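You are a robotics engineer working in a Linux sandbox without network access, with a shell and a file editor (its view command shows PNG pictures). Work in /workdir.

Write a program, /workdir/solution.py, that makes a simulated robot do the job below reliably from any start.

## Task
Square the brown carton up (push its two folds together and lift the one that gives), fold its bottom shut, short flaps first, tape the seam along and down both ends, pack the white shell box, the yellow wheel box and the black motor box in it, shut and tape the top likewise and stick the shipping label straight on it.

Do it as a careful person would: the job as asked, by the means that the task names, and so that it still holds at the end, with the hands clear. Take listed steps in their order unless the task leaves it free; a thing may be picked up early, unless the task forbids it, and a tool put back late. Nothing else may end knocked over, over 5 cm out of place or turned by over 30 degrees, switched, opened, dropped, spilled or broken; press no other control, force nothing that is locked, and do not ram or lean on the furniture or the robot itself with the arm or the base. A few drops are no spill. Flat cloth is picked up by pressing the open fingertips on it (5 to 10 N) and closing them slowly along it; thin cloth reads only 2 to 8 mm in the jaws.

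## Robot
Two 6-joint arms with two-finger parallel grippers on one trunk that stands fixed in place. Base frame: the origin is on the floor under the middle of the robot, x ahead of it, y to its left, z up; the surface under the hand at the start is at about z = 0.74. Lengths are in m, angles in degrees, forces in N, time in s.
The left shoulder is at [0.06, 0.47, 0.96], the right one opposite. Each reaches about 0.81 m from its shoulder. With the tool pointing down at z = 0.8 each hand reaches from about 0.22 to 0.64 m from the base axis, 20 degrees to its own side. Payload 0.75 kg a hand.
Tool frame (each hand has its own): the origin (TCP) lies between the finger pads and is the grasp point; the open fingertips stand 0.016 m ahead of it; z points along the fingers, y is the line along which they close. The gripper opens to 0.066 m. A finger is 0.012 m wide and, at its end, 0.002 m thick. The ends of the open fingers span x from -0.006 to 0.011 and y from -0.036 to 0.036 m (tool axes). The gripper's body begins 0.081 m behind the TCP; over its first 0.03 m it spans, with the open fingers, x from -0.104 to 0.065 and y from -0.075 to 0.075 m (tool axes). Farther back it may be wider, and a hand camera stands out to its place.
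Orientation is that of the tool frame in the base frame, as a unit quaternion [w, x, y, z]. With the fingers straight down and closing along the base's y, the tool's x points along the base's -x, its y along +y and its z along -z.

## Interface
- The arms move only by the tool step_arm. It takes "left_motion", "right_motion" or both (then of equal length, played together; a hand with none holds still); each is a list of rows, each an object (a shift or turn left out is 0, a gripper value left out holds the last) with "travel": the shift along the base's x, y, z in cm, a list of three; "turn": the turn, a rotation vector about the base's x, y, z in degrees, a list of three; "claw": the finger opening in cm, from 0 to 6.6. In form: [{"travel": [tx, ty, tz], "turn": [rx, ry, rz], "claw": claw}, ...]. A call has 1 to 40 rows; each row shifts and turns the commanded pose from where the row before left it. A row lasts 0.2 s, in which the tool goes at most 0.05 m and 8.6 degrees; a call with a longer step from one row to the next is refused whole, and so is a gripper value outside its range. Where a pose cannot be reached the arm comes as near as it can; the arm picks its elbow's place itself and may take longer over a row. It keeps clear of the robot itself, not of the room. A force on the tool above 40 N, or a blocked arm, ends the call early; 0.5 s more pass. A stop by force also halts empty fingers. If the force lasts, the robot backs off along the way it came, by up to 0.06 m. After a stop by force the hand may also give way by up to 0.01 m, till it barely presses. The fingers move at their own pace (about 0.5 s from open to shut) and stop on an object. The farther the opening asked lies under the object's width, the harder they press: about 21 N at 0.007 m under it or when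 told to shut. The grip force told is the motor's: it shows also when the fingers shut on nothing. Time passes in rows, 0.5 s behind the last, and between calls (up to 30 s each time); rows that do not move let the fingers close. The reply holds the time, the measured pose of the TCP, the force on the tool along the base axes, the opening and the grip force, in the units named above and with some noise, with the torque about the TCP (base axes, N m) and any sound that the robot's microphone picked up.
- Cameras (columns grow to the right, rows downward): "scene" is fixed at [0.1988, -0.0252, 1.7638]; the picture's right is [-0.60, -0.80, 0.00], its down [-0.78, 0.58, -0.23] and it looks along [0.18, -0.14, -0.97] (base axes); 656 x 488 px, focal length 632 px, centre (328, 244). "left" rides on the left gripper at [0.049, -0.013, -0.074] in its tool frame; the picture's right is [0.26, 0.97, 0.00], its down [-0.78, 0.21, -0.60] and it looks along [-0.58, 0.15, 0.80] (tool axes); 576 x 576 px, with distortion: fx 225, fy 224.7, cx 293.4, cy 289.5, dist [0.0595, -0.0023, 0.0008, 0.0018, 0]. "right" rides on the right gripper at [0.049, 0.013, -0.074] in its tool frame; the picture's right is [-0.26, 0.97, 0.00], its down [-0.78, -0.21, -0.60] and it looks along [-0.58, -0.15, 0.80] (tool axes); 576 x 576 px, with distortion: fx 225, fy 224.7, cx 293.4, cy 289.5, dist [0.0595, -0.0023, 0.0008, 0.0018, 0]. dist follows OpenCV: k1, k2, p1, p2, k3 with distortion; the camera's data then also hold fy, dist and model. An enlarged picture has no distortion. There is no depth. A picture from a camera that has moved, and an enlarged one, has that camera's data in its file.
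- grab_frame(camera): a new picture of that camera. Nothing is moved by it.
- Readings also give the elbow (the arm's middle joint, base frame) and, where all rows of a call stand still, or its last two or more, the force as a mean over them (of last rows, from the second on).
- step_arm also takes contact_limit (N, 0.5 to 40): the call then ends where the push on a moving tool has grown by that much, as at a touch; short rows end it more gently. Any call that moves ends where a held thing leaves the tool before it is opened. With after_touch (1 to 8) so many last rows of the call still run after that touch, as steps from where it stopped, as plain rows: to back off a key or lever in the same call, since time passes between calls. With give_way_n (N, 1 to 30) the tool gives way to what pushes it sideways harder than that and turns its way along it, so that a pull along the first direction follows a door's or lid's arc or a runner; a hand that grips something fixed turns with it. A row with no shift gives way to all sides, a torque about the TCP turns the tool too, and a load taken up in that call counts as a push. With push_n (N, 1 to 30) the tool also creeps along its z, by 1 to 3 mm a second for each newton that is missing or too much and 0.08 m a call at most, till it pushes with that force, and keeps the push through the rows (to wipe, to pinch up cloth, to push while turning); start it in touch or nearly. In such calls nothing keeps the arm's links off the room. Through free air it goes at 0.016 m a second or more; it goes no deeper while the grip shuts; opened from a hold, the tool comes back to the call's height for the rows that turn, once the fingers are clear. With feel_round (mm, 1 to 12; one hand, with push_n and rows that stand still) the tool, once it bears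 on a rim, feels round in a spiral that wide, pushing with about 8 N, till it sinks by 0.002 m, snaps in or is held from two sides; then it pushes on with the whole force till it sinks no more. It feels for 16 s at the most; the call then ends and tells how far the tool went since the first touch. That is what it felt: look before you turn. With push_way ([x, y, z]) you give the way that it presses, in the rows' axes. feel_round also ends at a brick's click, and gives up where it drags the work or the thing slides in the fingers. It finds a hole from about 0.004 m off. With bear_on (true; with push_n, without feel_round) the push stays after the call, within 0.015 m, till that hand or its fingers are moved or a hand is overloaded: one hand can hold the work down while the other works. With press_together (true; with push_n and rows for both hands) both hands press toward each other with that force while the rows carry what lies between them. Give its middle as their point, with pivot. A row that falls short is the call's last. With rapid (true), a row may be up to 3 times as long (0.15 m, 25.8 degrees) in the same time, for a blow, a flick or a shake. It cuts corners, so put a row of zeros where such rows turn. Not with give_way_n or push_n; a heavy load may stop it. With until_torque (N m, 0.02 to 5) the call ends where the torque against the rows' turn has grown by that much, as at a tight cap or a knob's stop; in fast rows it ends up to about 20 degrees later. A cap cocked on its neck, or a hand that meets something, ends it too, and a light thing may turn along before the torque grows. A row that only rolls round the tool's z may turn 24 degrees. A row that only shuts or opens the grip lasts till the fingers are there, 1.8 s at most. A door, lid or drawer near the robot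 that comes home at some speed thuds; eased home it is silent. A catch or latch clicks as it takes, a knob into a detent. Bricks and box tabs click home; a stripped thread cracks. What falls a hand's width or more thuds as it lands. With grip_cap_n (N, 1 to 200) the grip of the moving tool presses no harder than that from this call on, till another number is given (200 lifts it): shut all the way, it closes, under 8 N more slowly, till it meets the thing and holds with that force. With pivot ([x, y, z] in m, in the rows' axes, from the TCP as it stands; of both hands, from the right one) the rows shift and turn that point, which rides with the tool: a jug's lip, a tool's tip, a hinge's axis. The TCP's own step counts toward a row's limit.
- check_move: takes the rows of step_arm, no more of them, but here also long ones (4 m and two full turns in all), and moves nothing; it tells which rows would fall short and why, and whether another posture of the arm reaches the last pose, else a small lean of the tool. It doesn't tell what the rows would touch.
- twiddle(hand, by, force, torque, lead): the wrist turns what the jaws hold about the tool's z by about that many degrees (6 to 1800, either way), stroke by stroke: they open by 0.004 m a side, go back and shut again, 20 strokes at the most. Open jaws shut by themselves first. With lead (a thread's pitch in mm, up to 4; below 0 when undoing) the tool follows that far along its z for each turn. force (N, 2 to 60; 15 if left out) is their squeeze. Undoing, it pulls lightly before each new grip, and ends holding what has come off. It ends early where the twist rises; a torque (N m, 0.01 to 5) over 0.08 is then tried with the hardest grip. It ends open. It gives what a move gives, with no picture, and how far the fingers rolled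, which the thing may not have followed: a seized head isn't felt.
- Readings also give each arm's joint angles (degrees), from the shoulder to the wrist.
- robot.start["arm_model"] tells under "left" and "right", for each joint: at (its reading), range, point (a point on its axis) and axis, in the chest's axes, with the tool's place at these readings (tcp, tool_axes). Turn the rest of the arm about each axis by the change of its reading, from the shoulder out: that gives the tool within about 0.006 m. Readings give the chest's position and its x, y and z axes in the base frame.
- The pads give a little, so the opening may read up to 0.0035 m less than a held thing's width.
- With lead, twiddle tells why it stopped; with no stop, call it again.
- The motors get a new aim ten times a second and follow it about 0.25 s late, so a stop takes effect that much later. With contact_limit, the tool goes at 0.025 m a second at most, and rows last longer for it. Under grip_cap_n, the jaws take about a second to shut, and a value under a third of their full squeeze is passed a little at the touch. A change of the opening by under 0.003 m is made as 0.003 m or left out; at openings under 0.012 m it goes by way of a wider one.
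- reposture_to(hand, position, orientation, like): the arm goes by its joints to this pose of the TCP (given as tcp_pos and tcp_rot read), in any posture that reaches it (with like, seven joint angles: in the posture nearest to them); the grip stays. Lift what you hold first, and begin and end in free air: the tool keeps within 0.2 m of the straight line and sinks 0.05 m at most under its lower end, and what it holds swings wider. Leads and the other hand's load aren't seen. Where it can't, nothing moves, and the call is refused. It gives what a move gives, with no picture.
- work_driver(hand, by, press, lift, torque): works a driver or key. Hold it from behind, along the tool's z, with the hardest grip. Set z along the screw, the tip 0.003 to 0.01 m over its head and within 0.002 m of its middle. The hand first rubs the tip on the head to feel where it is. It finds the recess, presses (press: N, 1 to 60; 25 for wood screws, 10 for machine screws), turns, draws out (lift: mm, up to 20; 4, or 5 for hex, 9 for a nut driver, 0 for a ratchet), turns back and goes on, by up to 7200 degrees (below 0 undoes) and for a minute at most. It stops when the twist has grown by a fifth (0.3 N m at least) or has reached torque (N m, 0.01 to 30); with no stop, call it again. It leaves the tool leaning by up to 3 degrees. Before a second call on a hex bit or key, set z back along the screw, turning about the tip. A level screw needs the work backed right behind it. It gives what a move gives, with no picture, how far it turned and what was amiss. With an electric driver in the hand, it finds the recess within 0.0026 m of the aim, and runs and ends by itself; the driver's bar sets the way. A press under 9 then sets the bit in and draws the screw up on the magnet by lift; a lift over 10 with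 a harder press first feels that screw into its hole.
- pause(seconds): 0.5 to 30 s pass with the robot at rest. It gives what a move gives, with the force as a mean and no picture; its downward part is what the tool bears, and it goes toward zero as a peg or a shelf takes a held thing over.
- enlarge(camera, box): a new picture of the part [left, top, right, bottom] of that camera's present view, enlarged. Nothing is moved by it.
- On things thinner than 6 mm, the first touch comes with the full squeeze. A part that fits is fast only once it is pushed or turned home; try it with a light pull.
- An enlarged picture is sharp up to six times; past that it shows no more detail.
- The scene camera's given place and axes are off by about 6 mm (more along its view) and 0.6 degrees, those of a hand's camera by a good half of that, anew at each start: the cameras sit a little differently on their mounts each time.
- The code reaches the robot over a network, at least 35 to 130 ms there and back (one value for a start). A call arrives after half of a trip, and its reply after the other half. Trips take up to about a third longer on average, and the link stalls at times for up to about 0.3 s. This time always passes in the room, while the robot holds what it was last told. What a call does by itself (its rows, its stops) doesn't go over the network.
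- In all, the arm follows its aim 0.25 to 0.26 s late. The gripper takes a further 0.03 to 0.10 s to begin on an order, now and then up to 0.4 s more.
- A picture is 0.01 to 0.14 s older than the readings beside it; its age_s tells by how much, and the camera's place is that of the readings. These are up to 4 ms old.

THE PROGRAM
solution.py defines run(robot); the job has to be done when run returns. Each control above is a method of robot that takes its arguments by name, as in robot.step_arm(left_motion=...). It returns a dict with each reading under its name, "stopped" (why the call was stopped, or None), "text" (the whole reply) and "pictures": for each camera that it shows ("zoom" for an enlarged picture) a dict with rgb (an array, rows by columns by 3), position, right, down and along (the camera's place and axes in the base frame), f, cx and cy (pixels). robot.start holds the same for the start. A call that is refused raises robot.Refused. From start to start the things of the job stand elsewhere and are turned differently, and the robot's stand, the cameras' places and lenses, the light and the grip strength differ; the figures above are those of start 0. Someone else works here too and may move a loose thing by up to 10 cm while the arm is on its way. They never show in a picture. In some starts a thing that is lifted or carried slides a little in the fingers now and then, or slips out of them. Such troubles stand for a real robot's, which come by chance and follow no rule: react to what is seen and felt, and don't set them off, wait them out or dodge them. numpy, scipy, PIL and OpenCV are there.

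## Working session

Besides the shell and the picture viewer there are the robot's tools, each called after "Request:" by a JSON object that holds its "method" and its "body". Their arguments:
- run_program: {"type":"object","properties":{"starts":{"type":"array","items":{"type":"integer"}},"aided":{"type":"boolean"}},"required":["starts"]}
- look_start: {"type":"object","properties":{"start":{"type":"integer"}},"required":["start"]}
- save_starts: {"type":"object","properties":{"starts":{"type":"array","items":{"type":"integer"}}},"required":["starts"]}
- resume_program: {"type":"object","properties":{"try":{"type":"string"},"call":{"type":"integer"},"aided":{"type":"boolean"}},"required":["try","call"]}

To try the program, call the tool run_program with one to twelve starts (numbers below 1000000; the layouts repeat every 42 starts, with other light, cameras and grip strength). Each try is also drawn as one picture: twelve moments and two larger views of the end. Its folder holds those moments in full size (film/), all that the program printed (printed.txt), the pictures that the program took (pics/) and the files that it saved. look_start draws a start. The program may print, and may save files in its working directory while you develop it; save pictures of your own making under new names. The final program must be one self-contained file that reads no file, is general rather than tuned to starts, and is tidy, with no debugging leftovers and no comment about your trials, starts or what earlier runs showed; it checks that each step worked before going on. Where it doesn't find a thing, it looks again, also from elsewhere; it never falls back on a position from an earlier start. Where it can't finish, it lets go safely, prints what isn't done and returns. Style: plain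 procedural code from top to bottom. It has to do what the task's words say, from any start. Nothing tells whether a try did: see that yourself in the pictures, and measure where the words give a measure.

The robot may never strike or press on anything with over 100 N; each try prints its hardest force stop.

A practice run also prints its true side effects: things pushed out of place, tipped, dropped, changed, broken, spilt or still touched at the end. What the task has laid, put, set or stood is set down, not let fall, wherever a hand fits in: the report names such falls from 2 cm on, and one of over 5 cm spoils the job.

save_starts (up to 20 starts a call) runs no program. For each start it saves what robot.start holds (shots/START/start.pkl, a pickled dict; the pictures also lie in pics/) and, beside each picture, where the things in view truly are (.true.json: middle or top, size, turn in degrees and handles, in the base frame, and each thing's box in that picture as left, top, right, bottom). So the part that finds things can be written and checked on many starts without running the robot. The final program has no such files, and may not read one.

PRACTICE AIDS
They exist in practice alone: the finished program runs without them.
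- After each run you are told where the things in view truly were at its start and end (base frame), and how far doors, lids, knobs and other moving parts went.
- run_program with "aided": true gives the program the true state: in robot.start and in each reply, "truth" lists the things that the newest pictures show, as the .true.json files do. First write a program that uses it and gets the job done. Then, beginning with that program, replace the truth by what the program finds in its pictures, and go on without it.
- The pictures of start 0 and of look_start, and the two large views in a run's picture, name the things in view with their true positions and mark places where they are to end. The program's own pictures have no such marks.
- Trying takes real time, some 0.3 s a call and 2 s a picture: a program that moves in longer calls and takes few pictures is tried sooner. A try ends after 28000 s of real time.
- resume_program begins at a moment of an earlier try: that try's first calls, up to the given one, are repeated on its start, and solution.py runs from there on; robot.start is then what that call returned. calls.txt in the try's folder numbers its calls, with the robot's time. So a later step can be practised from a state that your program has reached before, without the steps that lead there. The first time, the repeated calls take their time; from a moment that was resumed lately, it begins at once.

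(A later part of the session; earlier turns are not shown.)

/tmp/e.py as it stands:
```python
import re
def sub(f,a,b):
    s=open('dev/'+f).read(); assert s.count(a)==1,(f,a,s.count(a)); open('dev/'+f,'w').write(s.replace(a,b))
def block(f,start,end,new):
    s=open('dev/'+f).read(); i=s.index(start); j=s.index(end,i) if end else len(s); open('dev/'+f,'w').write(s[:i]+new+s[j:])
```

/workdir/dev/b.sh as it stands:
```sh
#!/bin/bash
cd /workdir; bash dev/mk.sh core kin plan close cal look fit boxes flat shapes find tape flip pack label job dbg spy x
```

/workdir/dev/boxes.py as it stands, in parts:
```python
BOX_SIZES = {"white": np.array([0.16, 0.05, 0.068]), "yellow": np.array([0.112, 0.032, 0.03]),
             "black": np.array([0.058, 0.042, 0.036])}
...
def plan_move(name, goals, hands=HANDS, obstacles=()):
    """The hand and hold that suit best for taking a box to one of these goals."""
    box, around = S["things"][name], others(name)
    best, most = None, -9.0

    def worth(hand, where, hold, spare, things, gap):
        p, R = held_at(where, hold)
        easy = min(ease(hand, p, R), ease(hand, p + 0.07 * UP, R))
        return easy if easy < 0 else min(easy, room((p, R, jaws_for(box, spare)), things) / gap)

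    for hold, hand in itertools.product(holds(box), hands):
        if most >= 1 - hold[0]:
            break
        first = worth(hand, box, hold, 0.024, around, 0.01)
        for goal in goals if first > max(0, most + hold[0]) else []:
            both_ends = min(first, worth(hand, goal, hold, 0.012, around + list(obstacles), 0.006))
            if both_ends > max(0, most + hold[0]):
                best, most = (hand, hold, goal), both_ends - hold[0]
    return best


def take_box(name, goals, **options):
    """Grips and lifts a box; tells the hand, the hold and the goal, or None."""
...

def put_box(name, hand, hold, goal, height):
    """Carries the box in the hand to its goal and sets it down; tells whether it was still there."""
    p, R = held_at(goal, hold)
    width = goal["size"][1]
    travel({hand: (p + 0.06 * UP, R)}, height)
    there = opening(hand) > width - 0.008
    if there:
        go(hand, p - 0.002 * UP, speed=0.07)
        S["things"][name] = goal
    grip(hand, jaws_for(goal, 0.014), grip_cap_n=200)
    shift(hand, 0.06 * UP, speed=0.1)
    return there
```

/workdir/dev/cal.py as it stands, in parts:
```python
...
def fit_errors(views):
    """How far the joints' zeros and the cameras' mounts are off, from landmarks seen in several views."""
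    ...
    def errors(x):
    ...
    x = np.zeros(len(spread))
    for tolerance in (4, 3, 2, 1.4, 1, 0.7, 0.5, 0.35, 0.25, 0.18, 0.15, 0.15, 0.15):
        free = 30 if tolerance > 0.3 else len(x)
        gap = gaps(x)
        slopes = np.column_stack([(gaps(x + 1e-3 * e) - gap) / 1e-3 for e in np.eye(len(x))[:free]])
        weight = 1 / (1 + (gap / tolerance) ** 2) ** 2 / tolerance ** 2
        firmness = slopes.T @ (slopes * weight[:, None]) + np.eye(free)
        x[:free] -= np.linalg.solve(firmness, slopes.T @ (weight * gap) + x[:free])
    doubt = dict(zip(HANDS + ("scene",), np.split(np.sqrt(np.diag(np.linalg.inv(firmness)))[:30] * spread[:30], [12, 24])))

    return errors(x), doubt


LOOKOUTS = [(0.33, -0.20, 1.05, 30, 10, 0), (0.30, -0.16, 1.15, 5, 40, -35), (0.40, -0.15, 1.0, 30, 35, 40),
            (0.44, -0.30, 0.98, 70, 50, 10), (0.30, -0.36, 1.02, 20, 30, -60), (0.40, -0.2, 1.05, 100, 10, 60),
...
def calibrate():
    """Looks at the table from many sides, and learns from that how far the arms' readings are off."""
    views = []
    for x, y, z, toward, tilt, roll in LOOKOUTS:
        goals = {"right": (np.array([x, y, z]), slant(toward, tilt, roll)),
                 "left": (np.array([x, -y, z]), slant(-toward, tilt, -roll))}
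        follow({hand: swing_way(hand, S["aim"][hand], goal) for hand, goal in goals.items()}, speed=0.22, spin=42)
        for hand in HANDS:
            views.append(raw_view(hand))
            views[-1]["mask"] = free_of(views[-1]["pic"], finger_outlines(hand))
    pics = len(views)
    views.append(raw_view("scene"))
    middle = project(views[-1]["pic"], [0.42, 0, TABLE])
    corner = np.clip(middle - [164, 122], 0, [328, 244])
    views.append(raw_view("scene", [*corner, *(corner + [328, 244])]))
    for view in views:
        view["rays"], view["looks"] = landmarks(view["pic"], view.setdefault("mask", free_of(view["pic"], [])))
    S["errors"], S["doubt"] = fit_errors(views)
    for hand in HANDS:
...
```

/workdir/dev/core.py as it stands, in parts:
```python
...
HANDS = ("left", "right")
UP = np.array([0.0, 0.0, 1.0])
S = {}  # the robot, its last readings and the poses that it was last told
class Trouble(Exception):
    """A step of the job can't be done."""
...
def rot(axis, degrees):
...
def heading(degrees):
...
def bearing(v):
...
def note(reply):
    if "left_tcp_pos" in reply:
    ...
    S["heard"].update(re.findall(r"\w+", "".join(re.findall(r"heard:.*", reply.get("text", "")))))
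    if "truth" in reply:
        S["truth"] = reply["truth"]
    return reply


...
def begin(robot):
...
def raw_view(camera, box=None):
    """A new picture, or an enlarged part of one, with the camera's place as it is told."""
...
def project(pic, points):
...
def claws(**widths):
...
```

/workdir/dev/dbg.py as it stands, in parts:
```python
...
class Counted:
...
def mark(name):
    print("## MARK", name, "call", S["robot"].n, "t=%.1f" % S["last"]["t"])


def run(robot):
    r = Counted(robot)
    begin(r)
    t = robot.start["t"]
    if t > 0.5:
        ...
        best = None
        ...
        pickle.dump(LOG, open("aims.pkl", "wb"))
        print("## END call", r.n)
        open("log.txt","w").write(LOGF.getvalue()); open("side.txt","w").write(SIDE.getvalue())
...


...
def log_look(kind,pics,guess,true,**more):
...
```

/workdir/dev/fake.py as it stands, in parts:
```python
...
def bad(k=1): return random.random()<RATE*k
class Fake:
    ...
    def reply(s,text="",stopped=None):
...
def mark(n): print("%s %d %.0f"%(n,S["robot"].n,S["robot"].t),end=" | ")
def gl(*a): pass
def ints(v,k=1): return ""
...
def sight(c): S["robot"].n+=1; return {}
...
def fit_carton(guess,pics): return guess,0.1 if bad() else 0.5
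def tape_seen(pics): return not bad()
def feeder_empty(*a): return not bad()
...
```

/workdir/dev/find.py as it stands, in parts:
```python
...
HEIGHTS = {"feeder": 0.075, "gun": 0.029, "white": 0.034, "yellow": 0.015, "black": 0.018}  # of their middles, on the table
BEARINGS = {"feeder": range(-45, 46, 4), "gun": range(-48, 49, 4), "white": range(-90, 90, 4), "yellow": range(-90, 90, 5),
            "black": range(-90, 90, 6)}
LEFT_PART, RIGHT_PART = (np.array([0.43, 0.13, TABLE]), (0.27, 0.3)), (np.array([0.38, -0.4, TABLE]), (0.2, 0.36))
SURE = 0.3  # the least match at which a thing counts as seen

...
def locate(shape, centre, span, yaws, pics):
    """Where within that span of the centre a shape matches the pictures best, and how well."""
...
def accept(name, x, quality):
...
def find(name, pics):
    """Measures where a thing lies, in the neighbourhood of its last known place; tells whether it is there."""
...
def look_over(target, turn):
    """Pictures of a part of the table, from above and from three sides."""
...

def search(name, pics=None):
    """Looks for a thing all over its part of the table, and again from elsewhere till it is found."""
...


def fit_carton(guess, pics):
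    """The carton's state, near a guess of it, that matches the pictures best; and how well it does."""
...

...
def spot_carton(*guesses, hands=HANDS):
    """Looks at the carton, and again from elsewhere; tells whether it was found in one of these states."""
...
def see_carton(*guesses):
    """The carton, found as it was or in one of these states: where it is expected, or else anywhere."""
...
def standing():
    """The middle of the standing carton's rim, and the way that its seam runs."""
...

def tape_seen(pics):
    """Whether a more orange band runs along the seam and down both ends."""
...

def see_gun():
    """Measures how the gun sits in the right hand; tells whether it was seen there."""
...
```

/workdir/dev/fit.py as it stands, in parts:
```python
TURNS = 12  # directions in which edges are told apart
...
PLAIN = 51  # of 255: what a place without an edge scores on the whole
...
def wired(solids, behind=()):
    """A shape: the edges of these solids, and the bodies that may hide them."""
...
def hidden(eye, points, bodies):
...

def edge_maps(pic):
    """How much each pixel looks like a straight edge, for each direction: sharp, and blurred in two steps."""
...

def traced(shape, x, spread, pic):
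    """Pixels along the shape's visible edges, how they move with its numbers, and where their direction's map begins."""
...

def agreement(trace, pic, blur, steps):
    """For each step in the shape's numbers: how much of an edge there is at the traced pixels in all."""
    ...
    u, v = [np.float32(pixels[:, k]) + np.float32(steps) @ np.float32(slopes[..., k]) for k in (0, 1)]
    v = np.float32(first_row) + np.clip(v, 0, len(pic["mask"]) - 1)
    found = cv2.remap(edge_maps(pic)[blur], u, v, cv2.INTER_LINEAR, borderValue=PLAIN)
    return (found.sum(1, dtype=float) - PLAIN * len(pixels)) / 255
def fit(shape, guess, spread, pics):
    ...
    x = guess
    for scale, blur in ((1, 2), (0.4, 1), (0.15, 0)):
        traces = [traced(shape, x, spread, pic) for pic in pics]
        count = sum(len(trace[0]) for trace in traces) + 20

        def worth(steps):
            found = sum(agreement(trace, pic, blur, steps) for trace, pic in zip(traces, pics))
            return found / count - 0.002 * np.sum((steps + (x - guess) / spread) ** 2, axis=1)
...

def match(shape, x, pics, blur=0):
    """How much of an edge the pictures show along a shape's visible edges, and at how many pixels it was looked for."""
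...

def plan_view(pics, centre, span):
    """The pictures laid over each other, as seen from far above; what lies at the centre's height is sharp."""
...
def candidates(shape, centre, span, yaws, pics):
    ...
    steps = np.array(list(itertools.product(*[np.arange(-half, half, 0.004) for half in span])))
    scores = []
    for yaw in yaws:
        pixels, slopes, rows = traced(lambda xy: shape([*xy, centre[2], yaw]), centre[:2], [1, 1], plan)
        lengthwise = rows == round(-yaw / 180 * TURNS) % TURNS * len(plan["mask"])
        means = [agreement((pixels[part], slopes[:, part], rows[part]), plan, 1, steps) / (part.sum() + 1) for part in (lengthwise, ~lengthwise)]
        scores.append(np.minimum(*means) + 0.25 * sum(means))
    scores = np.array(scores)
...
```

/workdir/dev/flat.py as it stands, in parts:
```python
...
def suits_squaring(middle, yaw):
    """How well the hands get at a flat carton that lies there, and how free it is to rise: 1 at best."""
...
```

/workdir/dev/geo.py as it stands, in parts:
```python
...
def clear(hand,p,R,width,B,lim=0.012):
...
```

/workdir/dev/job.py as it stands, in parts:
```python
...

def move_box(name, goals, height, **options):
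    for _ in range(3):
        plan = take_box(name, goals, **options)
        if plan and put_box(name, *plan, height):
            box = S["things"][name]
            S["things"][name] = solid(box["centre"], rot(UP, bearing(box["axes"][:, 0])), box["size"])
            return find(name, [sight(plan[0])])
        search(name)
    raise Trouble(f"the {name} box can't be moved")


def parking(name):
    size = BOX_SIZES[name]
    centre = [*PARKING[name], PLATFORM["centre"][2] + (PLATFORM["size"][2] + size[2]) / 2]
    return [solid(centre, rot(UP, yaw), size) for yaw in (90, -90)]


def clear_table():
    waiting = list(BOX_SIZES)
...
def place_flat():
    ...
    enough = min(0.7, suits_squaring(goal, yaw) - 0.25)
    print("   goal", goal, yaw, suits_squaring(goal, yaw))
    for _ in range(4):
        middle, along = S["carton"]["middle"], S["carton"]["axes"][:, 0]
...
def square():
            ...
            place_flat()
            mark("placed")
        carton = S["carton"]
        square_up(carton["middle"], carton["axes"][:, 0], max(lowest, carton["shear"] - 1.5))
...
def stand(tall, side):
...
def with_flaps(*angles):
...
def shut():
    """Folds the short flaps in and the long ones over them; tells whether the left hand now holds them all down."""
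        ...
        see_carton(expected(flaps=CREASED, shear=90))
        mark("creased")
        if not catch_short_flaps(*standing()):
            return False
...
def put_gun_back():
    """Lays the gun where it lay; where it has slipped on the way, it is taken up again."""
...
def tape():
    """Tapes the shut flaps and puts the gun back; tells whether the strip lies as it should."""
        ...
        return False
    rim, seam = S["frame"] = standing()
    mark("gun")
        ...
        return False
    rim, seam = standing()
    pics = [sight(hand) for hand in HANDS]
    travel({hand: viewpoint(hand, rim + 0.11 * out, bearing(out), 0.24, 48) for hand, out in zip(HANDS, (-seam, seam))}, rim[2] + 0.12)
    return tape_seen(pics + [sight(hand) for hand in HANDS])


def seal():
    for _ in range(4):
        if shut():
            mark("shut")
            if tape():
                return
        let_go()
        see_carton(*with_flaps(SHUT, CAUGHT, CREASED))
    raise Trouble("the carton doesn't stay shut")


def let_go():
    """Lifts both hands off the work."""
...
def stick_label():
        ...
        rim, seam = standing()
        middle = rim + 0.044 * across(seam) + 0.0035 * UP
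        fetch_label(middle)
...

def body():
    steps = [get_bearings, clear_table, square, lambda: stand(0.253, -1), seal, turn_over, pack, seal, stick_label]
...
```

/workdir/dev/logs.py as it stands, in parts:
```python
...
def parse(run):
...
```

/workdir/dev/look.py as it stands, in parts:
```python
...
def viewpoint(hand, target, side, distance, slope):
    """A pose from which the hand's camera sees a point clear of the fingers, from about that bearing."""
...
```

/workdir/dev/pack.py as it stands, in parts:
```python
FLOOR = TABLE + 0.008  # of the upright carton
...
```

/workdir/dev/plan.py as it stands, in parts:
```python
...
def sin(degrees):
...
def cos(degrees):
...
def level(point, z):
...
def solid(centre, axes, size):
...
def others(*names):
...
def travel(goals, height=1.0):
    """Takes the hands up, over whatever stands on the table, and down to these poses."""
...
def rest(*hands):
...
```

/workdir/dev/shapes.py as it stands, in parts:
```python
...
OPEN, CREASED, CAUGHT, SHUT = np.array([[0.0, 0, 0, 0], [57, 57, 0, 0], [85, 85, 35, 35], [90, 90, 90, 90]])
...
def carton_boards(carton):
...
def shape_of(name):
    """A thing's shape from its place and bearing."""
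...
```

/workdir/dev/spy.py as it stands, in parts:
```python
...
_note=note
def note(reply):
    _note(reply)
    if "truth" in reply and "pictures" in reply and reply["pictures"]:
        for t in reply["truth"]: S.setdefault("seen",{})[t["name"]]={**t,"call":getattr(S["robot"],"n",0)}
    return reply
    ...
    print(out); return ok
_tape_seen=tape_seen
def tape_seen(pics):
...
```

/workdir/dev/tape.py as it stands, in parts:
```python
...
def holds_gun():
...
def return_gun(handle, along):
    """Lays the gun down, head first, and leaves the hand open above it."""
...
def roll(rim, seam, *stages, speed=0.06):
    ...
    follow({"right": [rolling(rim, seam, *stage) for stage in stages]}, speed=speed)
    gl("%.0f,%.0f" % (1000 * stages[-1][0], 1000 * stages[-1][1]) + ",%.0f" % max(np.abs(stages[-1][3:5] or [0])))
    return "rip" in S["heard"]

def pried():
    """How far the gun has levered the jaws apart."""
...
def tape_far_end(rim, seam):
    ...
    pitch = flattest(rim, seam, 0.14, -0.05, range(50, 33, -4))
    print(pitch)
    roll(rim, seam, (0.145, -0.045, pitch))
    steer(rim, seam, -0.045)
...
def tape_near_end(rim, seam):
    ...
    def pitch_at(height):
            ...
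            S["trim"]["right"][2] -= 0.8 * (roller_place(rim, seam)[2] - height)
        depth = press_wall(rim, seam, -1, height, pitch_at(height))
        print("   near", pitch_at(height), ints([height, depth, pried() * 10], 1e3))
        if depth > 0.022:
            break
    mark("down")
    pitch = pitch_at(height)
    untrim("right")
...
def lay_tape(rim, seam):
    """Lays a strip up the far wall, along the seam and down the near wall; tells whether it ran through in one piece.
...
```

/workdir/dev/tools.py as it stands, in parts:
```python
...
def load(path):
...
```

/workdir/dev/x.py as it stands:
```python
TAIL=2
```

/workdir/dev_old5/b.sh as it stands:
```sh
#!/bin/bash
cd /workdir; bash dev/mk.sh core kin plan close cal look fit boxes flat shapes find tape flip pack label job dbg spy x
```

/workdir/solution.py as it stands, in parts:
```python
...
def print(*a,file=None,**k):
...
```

View /workdir/runs/127_start24/film.png

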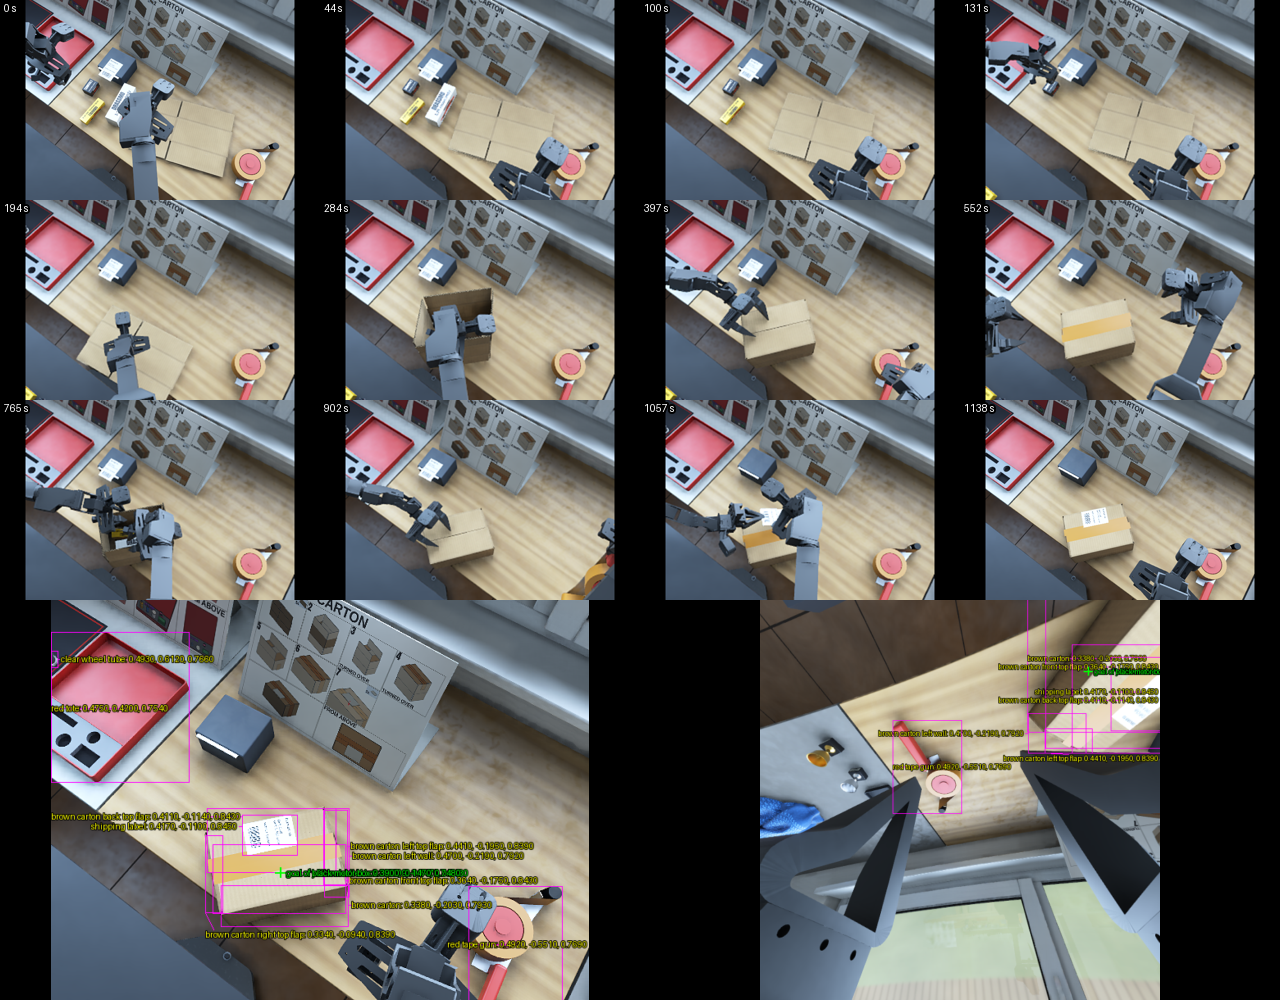

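```bash
cd /workdir && python3 - <<'E'
import sys,os,glob,time,collections
B=collections.defaultdict(list)
for d in glob.glob('runs/*_start*'):
    if os.path.exists(d+'/log.txt') and os.path.exists(d+'/calls.txt'): B[d[5:8]].append(d)
f=lambda t:time.strftime("%H:%M",time.gmtime(t))
for b in sorted(B):
    if len(B[b])<3: continue
    out=[]
    for d in B[b]:
        l=open(d+'/calls.txt').read().splitlines()[-1].split()
        out.append((os.path.getmtime(d+'/solution.py'),os.path.getmtime(d+'/log.txt'),float(l[1])))
    t0=min(o[0] for o in out)
    print(b,len(out),f(t0)," ".join("%.0f-%.0fm/%.0fs"%((a-t0)/60,(e-t0)/60,s) for a,e,s in sorted(out)))
v=sorted(glob.glob('runs/127_start24/views/*'))
import pickle
t0=os.path.getmtime('runs/127_start24/solution.py'); last=None
for p in v:
    x=pickle.load(open(p,'rb'))
    if x["step"]!=last: print(x["step"],x["call"],"%.1f"%((os.path.getmtime(p)-t0)/60),end=" | "); last=x["step"]
E
free -m
```

```text
098 6 15:42 0-9m/300s 0-9m/355s 0-8m/266s 0-9m/318s 1-8m/285s 1-14m/492s
100 8 16:20 0-11m/324s 0-6m/174s 0-16m/469s 0-7m/211s 1-10m/304s 1-10m/299s 1-10m/308s 1-12m/373s
101 8 17:14 0-12m/335s 0-22m/607s 0-25m/674s 0-24m/631s 0-11m/307s 1-15m/461s 1-10m/289s 1-11m/303s
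121 5 19:40 0-74m/1457s 1-54m/1061s 1-61m/1359s 1-14m/402s 1-44m/809s
122 4 21:10 0-58m/1342s 0-62m/1476s 0-53m/1056s 0-48m/996s
bearings 37 2.2 | clear 41 3.1 | square 87 5.3 | stand 156 8.6 | seal 168 9.0 | turn 358 19.9 | pack 386 21.8 | seal2 477 26.6 | label 657 36.0 |                total        used        free      shared  buff/cache   available
Mem:            3984         360        3391          13         465        3624
Swap:              0           0           0
```

```bash
cd /workdir && python3 - <<'E'
import glob,cv2,numpy as np
fs=sorted(glob.glob('runs/127_start24/pics/*.png')); print([f[-14:] for f in fs[-16:]])
ims=[cv2.imread(f) for f in fs[-12:]]
ims=[cv2.resize(i,(420,420)) for i in ims]
cv2.imwrite('dev/out/a.png',np.vstack([np.hstack(ims[i:i+4]) for i in (0,4,8)]))
E
```

```text
['/666_right.png', '/673_right.png', '/690_right.png', 's/694_left.png', '/695_right.png', 's/696_left.png', '/697_right.png', 's/701_left.png', '/702_right.png', 's/706_left.png', 's/710_left.png', 's/734_left.png', '/735_right.png', 's/750_left.png', '/751_right.png', '/755_scene.png']
```

View /workdir/dev/out/a.png

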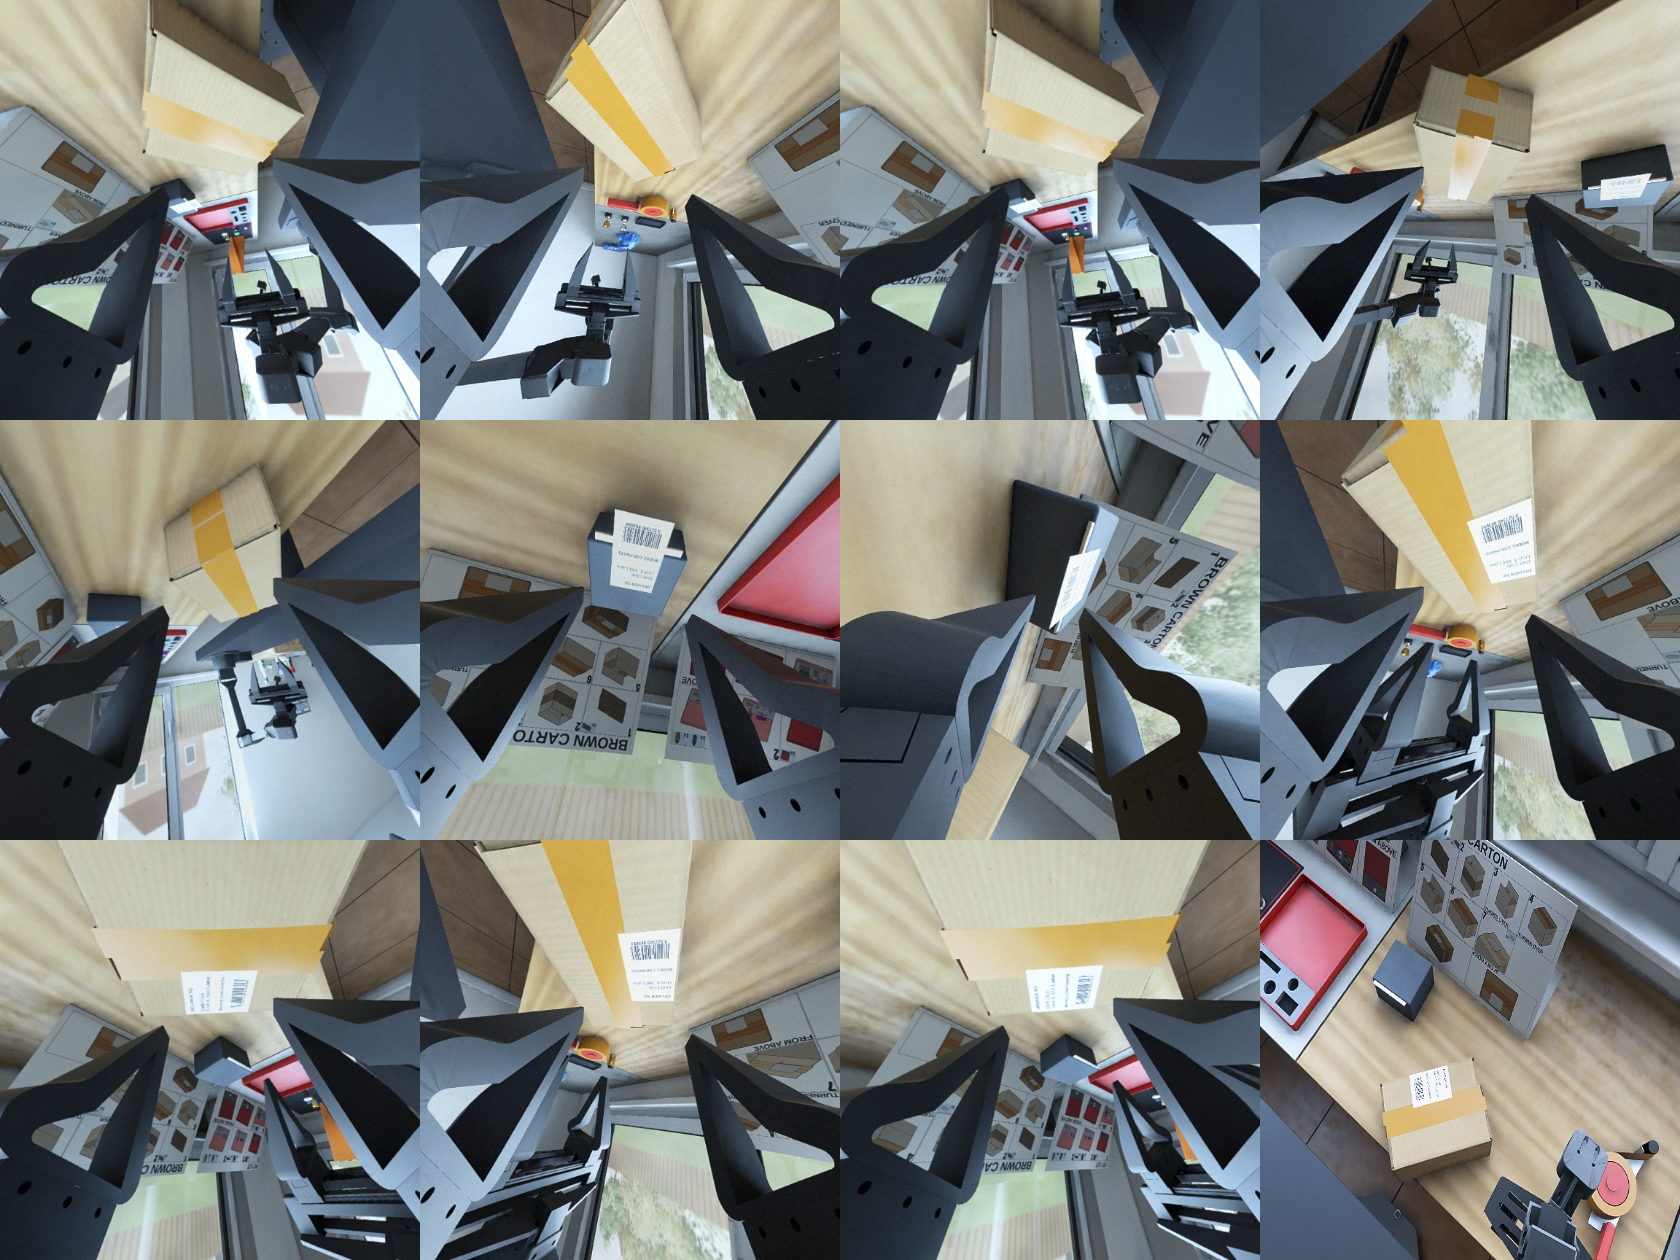

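```bash
cd /workdir && cat > /tmp/e4.py <<'E'
exec(open('/tmp/e.py').read())
# memory
block('fit.py','def edge_maps','def traced','''def edge_map(pic, blur):
    """How much each pixel looks like a straight edge: one map for each direction, one below the other."""
    if "edges" not in pic:
        light = np.log(pic["rgb"].astype(np.float32) + 15) @ np.complex64([0.3 + 0.8j, 0.5 + 0.4j, 0.2 - 1.2j])
        waves = fft.fft2(np.pad(light, 12, "edge"))
        v, u = np.meshgrid(*[np.float32(2 * np.pi * fft.fftfreq(n)) for n in waves.shape], indexing="ij", sparse=True)
        slopes = []
        for angle in np.arange(TURNS) * 180 / TURNS:
            along, aside = u * cos(angle) + v * sin(angle), v * cos(angle) - u * sin(angle)
            kernel = aside * np.exp(-0.5 * np.minimum((3.2 * along) ** 2 + (0.85 * aside) ** 2, 30))
            slopes.append(np.abs(fft.ifft2(waves * kernel))[12:-12, 12:-12])
        around = np.sqrt(cv2.GaussianBlur(sum(slope ** 2 for slope in slopes) / TURNS, (0, 0), 2.5) + 0.004 ** 2)
        free = cv2.erode(pic["mask"], np.ones((5, 5), np.uint8)) > 0
        pic["edges"] = np.vstack([np.uint8(np.where(free, np.minimum(85 * slope / around, 255), PLAIN)) for slope in slopes])
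    return cv2.GaussianBlur(pic["edges"], (0, 0), blur) if blur else pic["edges"]


''')
sub('fit.py','def agreement(trace, pic, blur, steps):','def agreement(trace, edges, steps):')
sub('fit.py','np.clip(v, 0, len(pic["mask"]) - 1)','np.clip(v, 0, len(edges) // TURNS - 1)')
sub('fit.py','cv2.remap(edge_maps(pic)[blur], u, v','cv2.remap(edges, u, v')
sub('fit.py','''((1, 2), (0.4, 1), (0.15, 0)):
        traces = [traced(shape, x, spread, pic) for pic in pics]
''','''((1, 2.5), (0.4, 1.2), (0.15, 0)):
        traces, maps = [traced(shape, x, spread, pic) for pic in pics], [edge_map(pic, blur) for pic in pics]
''')
sub('fit.py','sum(agreement(trace, pic, blur, steps) for trace, pic in zip(traces, pics))','sum(agreement(trace, edges, steps) for trace, edges in zip(traces, maps))')
block('fit.py','def match(','def plan_view','')
sub('fit.py','''    scores = []
''','''    edges, scores = edge_map(plan, 1.2), []
''')
sub('fit.py','''        means = [agreement((pixels[part], slopes[:, part], rows[part]), plan, 1, steps) / (part.sum() + 1) for part in (lengthwise, ~lengthwise)]
''','''        means = [np.concatenate([agreement((pixels[part], slopes[:, part], rows[part]), edges, some)
                                 for some in np.array_split(steps, 12)]) / (part.sum() + 1) for part in (lengthwise, ~lengthwise)]
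''')
# debugging out of the tidy parts
sub('core.py','''    if "truth" in reply:
        S["truth"] = reply["truth"]
''','')
sub('spy.py','''    _note(reply)
''','''    _note(reply)
    if "truth" in reply: S["truth"]=reply["truth"]
''')
block('cal.py','    doubt = dict(','LOOKOUTS','''    return errors(x)


''')
sub('cal.py','S["errors"], S["doubt"] = fit_errors(views)','S["errors"] = fit_errors(views)')
sub('tape.py','''    gl("%.0f,%.0f" % (1000 * stages[-1][0], 1000 * stages[-1][1]) + ",%.0f" % max(np.abs(stages[-1][3:5] or [0])))
''','')
sub('tape.py','    print(pitch)\n','')
sub('tape.py','''        depth = press_wall(rim, seam, -1, height, pitch_at(height))
        print("   near", pitch_at(height), ints([height, depth, pried() * 10], 1e3))
        if depth > 0.022:
            break
    mark("down")
''','''        if press_wall(rim, seam, -1, height, pitch_at(height)) > 0.022:
            break
''')
block('find.py','def tape_seen','def see_gun','''def tape_contrast(pics):
    """How much more orange than the board beside it the seam looks, at spots along it and down both ends."""
    (rim, seam), bodies = standing(), wired(carton_boards(S["carton"]))[1]
    spots = [(x, 0.005) for x in (-0.09, -0.045, 0, 0.045, 0.09)] + [(-0.118, -0.021), (0.118, -0.021)]
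    crosswise = np.outer([-0.05, -0.009, 0.009, 0.05], rot(UP, S["carton"]["shear"]) @ seam)
    contrast = np.zeros(len(spots))
    for (k, (x, height)), pic in itertools.product(enumerate(spots), pics):
        points = rim + x * seam + height * UP + crosswise
        pixels = np.float32(project(pic, points))[None]
        if cv2.remap(pic["mask"], pixels, None, cv2.INTER_NEAREST).all() and not hidden(pic["position"], points, bodies).any():
            colours = np.log(cv2.remap(cv2.blur(pic["rgb"], (3, 3)), pixels, None, cv2.INTER_LINEAR)[0] + 10.0)
            orange = colours[:, 0] - colours[:, 2]
            contrast[k] = max(contrast[k], orange[1:3].min() - orange[[0, 3]].mean())
    return contrast


def tape_seen():
    """Whether a strip runs along the seam and down both ends."""
    rim, seam = standing()
    pics = [sight(hand) for hand in HANDS]
    for turn in (0, 25):
        travel({hand: viewpoint(hand, rim + 0.11 * out, bearing(out) + turn, 0.24, 48) for hand, out in zip(HANDS, (-seam, seam))},
               rim[2] + 0.12)
        pics += [sight(hand) for hand in HANDS]
        if tape_contrast(pics).min() > 0.08:
            return True
    return False


''')
block('spy.py','_tape_seen=','_refit=','''_tape_contrast=tape_contrast
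def tape_contrast(pics):
    r=_tape_contrast(pics); log_look("tape",pics,None,None); print("   tape",ints(r,100)); return r
_roll=roll
def roll(rim,seam,*stages,**k):
    S["frame"]=rim,seam; r=_roll(rim,seam,*stages,**k)
    gl("%.0f,%.0f" % (1000 * stages[-1][0], 1000 * stages[-1][1]) + ",%.0f" % max(np.abs(stages[-1][3:5] or [0]))); return r
_press_wall=press_wall
def press_wall(rim,seam,end,height,pitch):
    r=_press_wall(rim,seam,end,height,pitch); print("   wall",end,pitch,ints([height,r,pried()*10],1e3)); return r
def watch(name,tag=None,limit=1500):
    f=globals()[name]
    def g(*a,**k):
        if S["last"]["t"]>globals().get("LIMIT",1500) and name in("shut","square_up","move_box"): raise SystemError("out of time")
        S["step"]=tag or S.get("step"); r=f(*a,**k); mark(name+(" %s"%r if isinstance(r,(bool,np.bool_)) else "")); return r
    globals()[name]=g
for n in "get_bearings clear_table square stand seal turn_over pack stick_label".split(): watch(n,n.replace("get_",""))
for n in "place_flat square_up stand_up crease_short_flaps catch_short_flaps shut fetch_gun tape_far_end tape_top lay_tape put_gun_back lay_over take_label lay_label".split(): watch(n)
''')
block('find.py','def search','def fit_carton','''def haunts(name):
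    """The parts of the scene in which a thing may lie."""
    if name in BOX_SIZES and "carton" in S:
        floor = [] if S["carton"]["lying"] else [(level(S["carton"]["middle"], FLOOR), (0.08, 0.08))]
        return [LEFT_PART, PLATFORM_PART, RIGHT_PART] + floor
    return [RIGHT_PART if name == "gun" else LEFT_PART]


def search(name, pics=None):
    """Looks for a thing wherever it may lie, and again from elsewhere till it is found."""
    for offset, turn in ((0, 0), (0.14, 30), (-0.14, -30), (0, 60)):
        found = [locate(shape_of(name), centre + HEIGHTS[name] * UP, span, BEARINGS[name],
                        pics or look_over(centre + offset * heading(90), turn)) for centre, span in haunts(name)]
        if accept(name, *max(found, key=lambda one: one[1])):
            return
        pics = None
    raise Trouble(f"the {name} one of the things can't be found".replace(" one of the things", " box" * (name in BOX_SIZES)))


''')
sub('find.py','''f"the {name} one of the things can't be found".replace(" one of the things", " box" * (name in BOX_SIZES))''','''f"the {name}{' box' * (name in BOX_SIZES)} can't be found"''')
sub('find.py','SURE = 0.3 ','PLATFORM_PART = np.array([0.02, 0.0, 0.833]), (0.15, 0.25)\nSURE = 0.3 ')
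sub('boxes.py','''    box, around = S["things"][name], others(name)
''','''    box, around = S["things"][name], others(name) + list(obstacles)
''')
sub('boxes.py','around + list(obstacles), 0.006','around, 0.006')
block('job.py','def move_box','def parking','''def move_box(name, goals, height, **options):
    """Takes a box to one of these goals, and again from wherever it is if it isn't seen there."""
    def arrived():
        return np.linalg.norm(S["things"][name]["centre"] - goals[0]["centre"]) < 0.025

    for _ in range(3):
        plan = take_box(name, goals, **options)
        if plan and put_box(name, *plan, height):
            S["things"][name] = solid(plan[2]["centre"], rot(UP, bearing(plan[2]["axes"][:, 0])), BOX_SIZES[name])
            if find(name, [sight(plan[0])]) and arrived():
                return
        search(name)
        if arrived():
            return
    raise Trouble(f"the {name} box can't be moved")


''')
sub('boxes.py','''        S["things"][name] = goal
''','')
sub('boxes.py','def put_box(name, hand','def put_box(hand')
sub('job.py','put_box(name, *plan','put_box(*plan')
sub('job.py','''    print("   goal", goal, yaw, suits_squaring(goal, yaw))\n''','')
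sub('job.py','''            mark("placed")\n''','')
sub('job.py','''        mark("creased")\n''','')
block('job.py','    rim, seam = S["frame"]','def let_go','''    rim, seam = standing()
    whole = lay_tape(rim, seam)
    S["things"]["tape"] = solid(rim + 0.003 * UP, S["carton"]["axes"], (0.23, 0.04, 0.006))
    put_gun_back()
    return whole and spot_carton(*with_flaps(SHUT)) and tape_seen()


def seal():
    for _ in range(4):
        if shut() and tape():
            return
        let_go()
        see_carton(*with_flaps(SHUT, CAUGHT, CREASED))
    raise Trouble("the carton doesn't stay shut")


''')
sub('job.py','rim + 0.044 * across','rim + 0.042 * across')
block('job.py','def body()',None,'''def withdraw():
    """Puts down what is held and takes both hands clear."""
    let_go()
    if S.get("borrowed") and holds_gun():
        return_gun(*S["home"])
    claws(left=0.066, right=0.066)
    rest(*HANDS)


def run(robot):
    steps = [("finding the things", get_bearings), ("making room", clear_table), ("squaring the carton", square),
             ("standing it bottom up", lambda: stand(0.253, -1)), ("shutting and taping the bottom", seal),
             ("turning it over", turn_over), ("packing the boxes", pack), ("shutting and taping the top", seal),
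             ("sticking the label on", stick_label)]
    begin(robot)
    try:
        while steps:
            steps[0][1]()
            steps.pop(0)
    except (Trouble, robot.Refused) as why:
        print(f"Stopped, as {why}. Not done: {', '.join(name for name, _ in steps)}.")
    withdraw()
''')
sub('dbg.py','''def run(robot):
    r = Counted(robot)
    begin(r)
''','''_run, _begin = run, begin
def body(): _run(S["robot"])
def run(robot):
    global begin
    r = Counted(robot)
    _begin(r); begin = lambda robot: None
''')
sub('dbg.py','''"t=%.1f" % S["last"]["t"])''','''"t=%.1f" % S["last"]["t"])
import resource''')
sub('dbg.py','''print("## END call", r.n)''','''print("## END call", r.n, "rss", resource.getrusage(0).ru_maxrss // 1024)''')
sub('dbg.py','''        body()
''','''        body()
        raw_view("scene")
''')
sub('fake.py','def tape_seen(pics): return not bad()','def tape_contrast(pics): return np.array([0 if bad() else 1])')
E
python3 /tmp/e4.py && python3 /tmp/m.py; for s in "0" "0.2 1" "0.3 2" "0.3 3" "0.4 4" "0.5 5"; do python3 dev/fake.py $s | tail -4 | cut -c1-300; done; grep -n "mark(\|print(\|gl(" dev/{core,kin,plan,close,cal,look,fit,boxes,flat,shapes,find,tape,flip,pack,label,job}.py
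```

```text
base (85, 85)
survey 21
pics (120, 114)
sift (246, 142) 1.452249526977539
feeder (246, 231) 11 5.4
gun (258, 258) 17 10.6
white (267, 267) 20 14.0
yellow (268, 269) 20 16.2
black (268, 269) 20 18.0
True (286, 286) 21 28.3
laid 223 354 | 
calls 462 t 753 cpu 6
laid 399 576 | Taping broken off: the strip has torn.

calls 783 t 1181 cpu 8
laid 312 490 | 
calls 579 t 926 cpu 7
Taping broken off: the strip has torn.
Stopped, as the carton doesn't stay shut. Not done: shutting and taping the bottom, turning it over, packing the boxes, shutting and taping the top, sticking the label on.

calls 345 t 565 cpu 5
Taping broken off: the gun has turned in the jaws.
Stopped, as the carton doesn't stay shut. Not done: shutting and taping the bottom, turning it over, packing the boxes, shutting and taping the top, sticking the label on.

calls 554 t 874 cpu 8
Taping broken off: the gun has turned in the jaws.
Stopped, as the carton doesn't stay shut. Not done: shutting and taping the bottom, turning it over, packing the boxes, shutting and taping the top, sticking the label on.

calls 555 t 903 cpu 7
dev/tape.py:222:        print(f"Taping broken off: {why}.")
dev/job.py:188:    mark("laid")
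dev/job.py:256:        print(f"Stopped, as {why}. Not done: {', '.join(name for name, _ in steps)}.")
```

```bash
cd /workdir && sed -i '/^    mark("laid")$/d' dev/job.py && echo "TAIL=1; LIMIT=1400" > dev/x.py && bash dev/b.sh && python3 -c "
import ast;ast.parse(open('solution.py').read())
import importlib.util as u; s=u.spec_from_file_location('s','solution.py'); m=u.module_from_spec(s); s.loader.exec_module(m); print('ok')"; df -h /workdir | tail -1; du -sh runs
```

```text
ok
/dev/vda        252G  7.3G   74G   9% /
4.9G	runs
```

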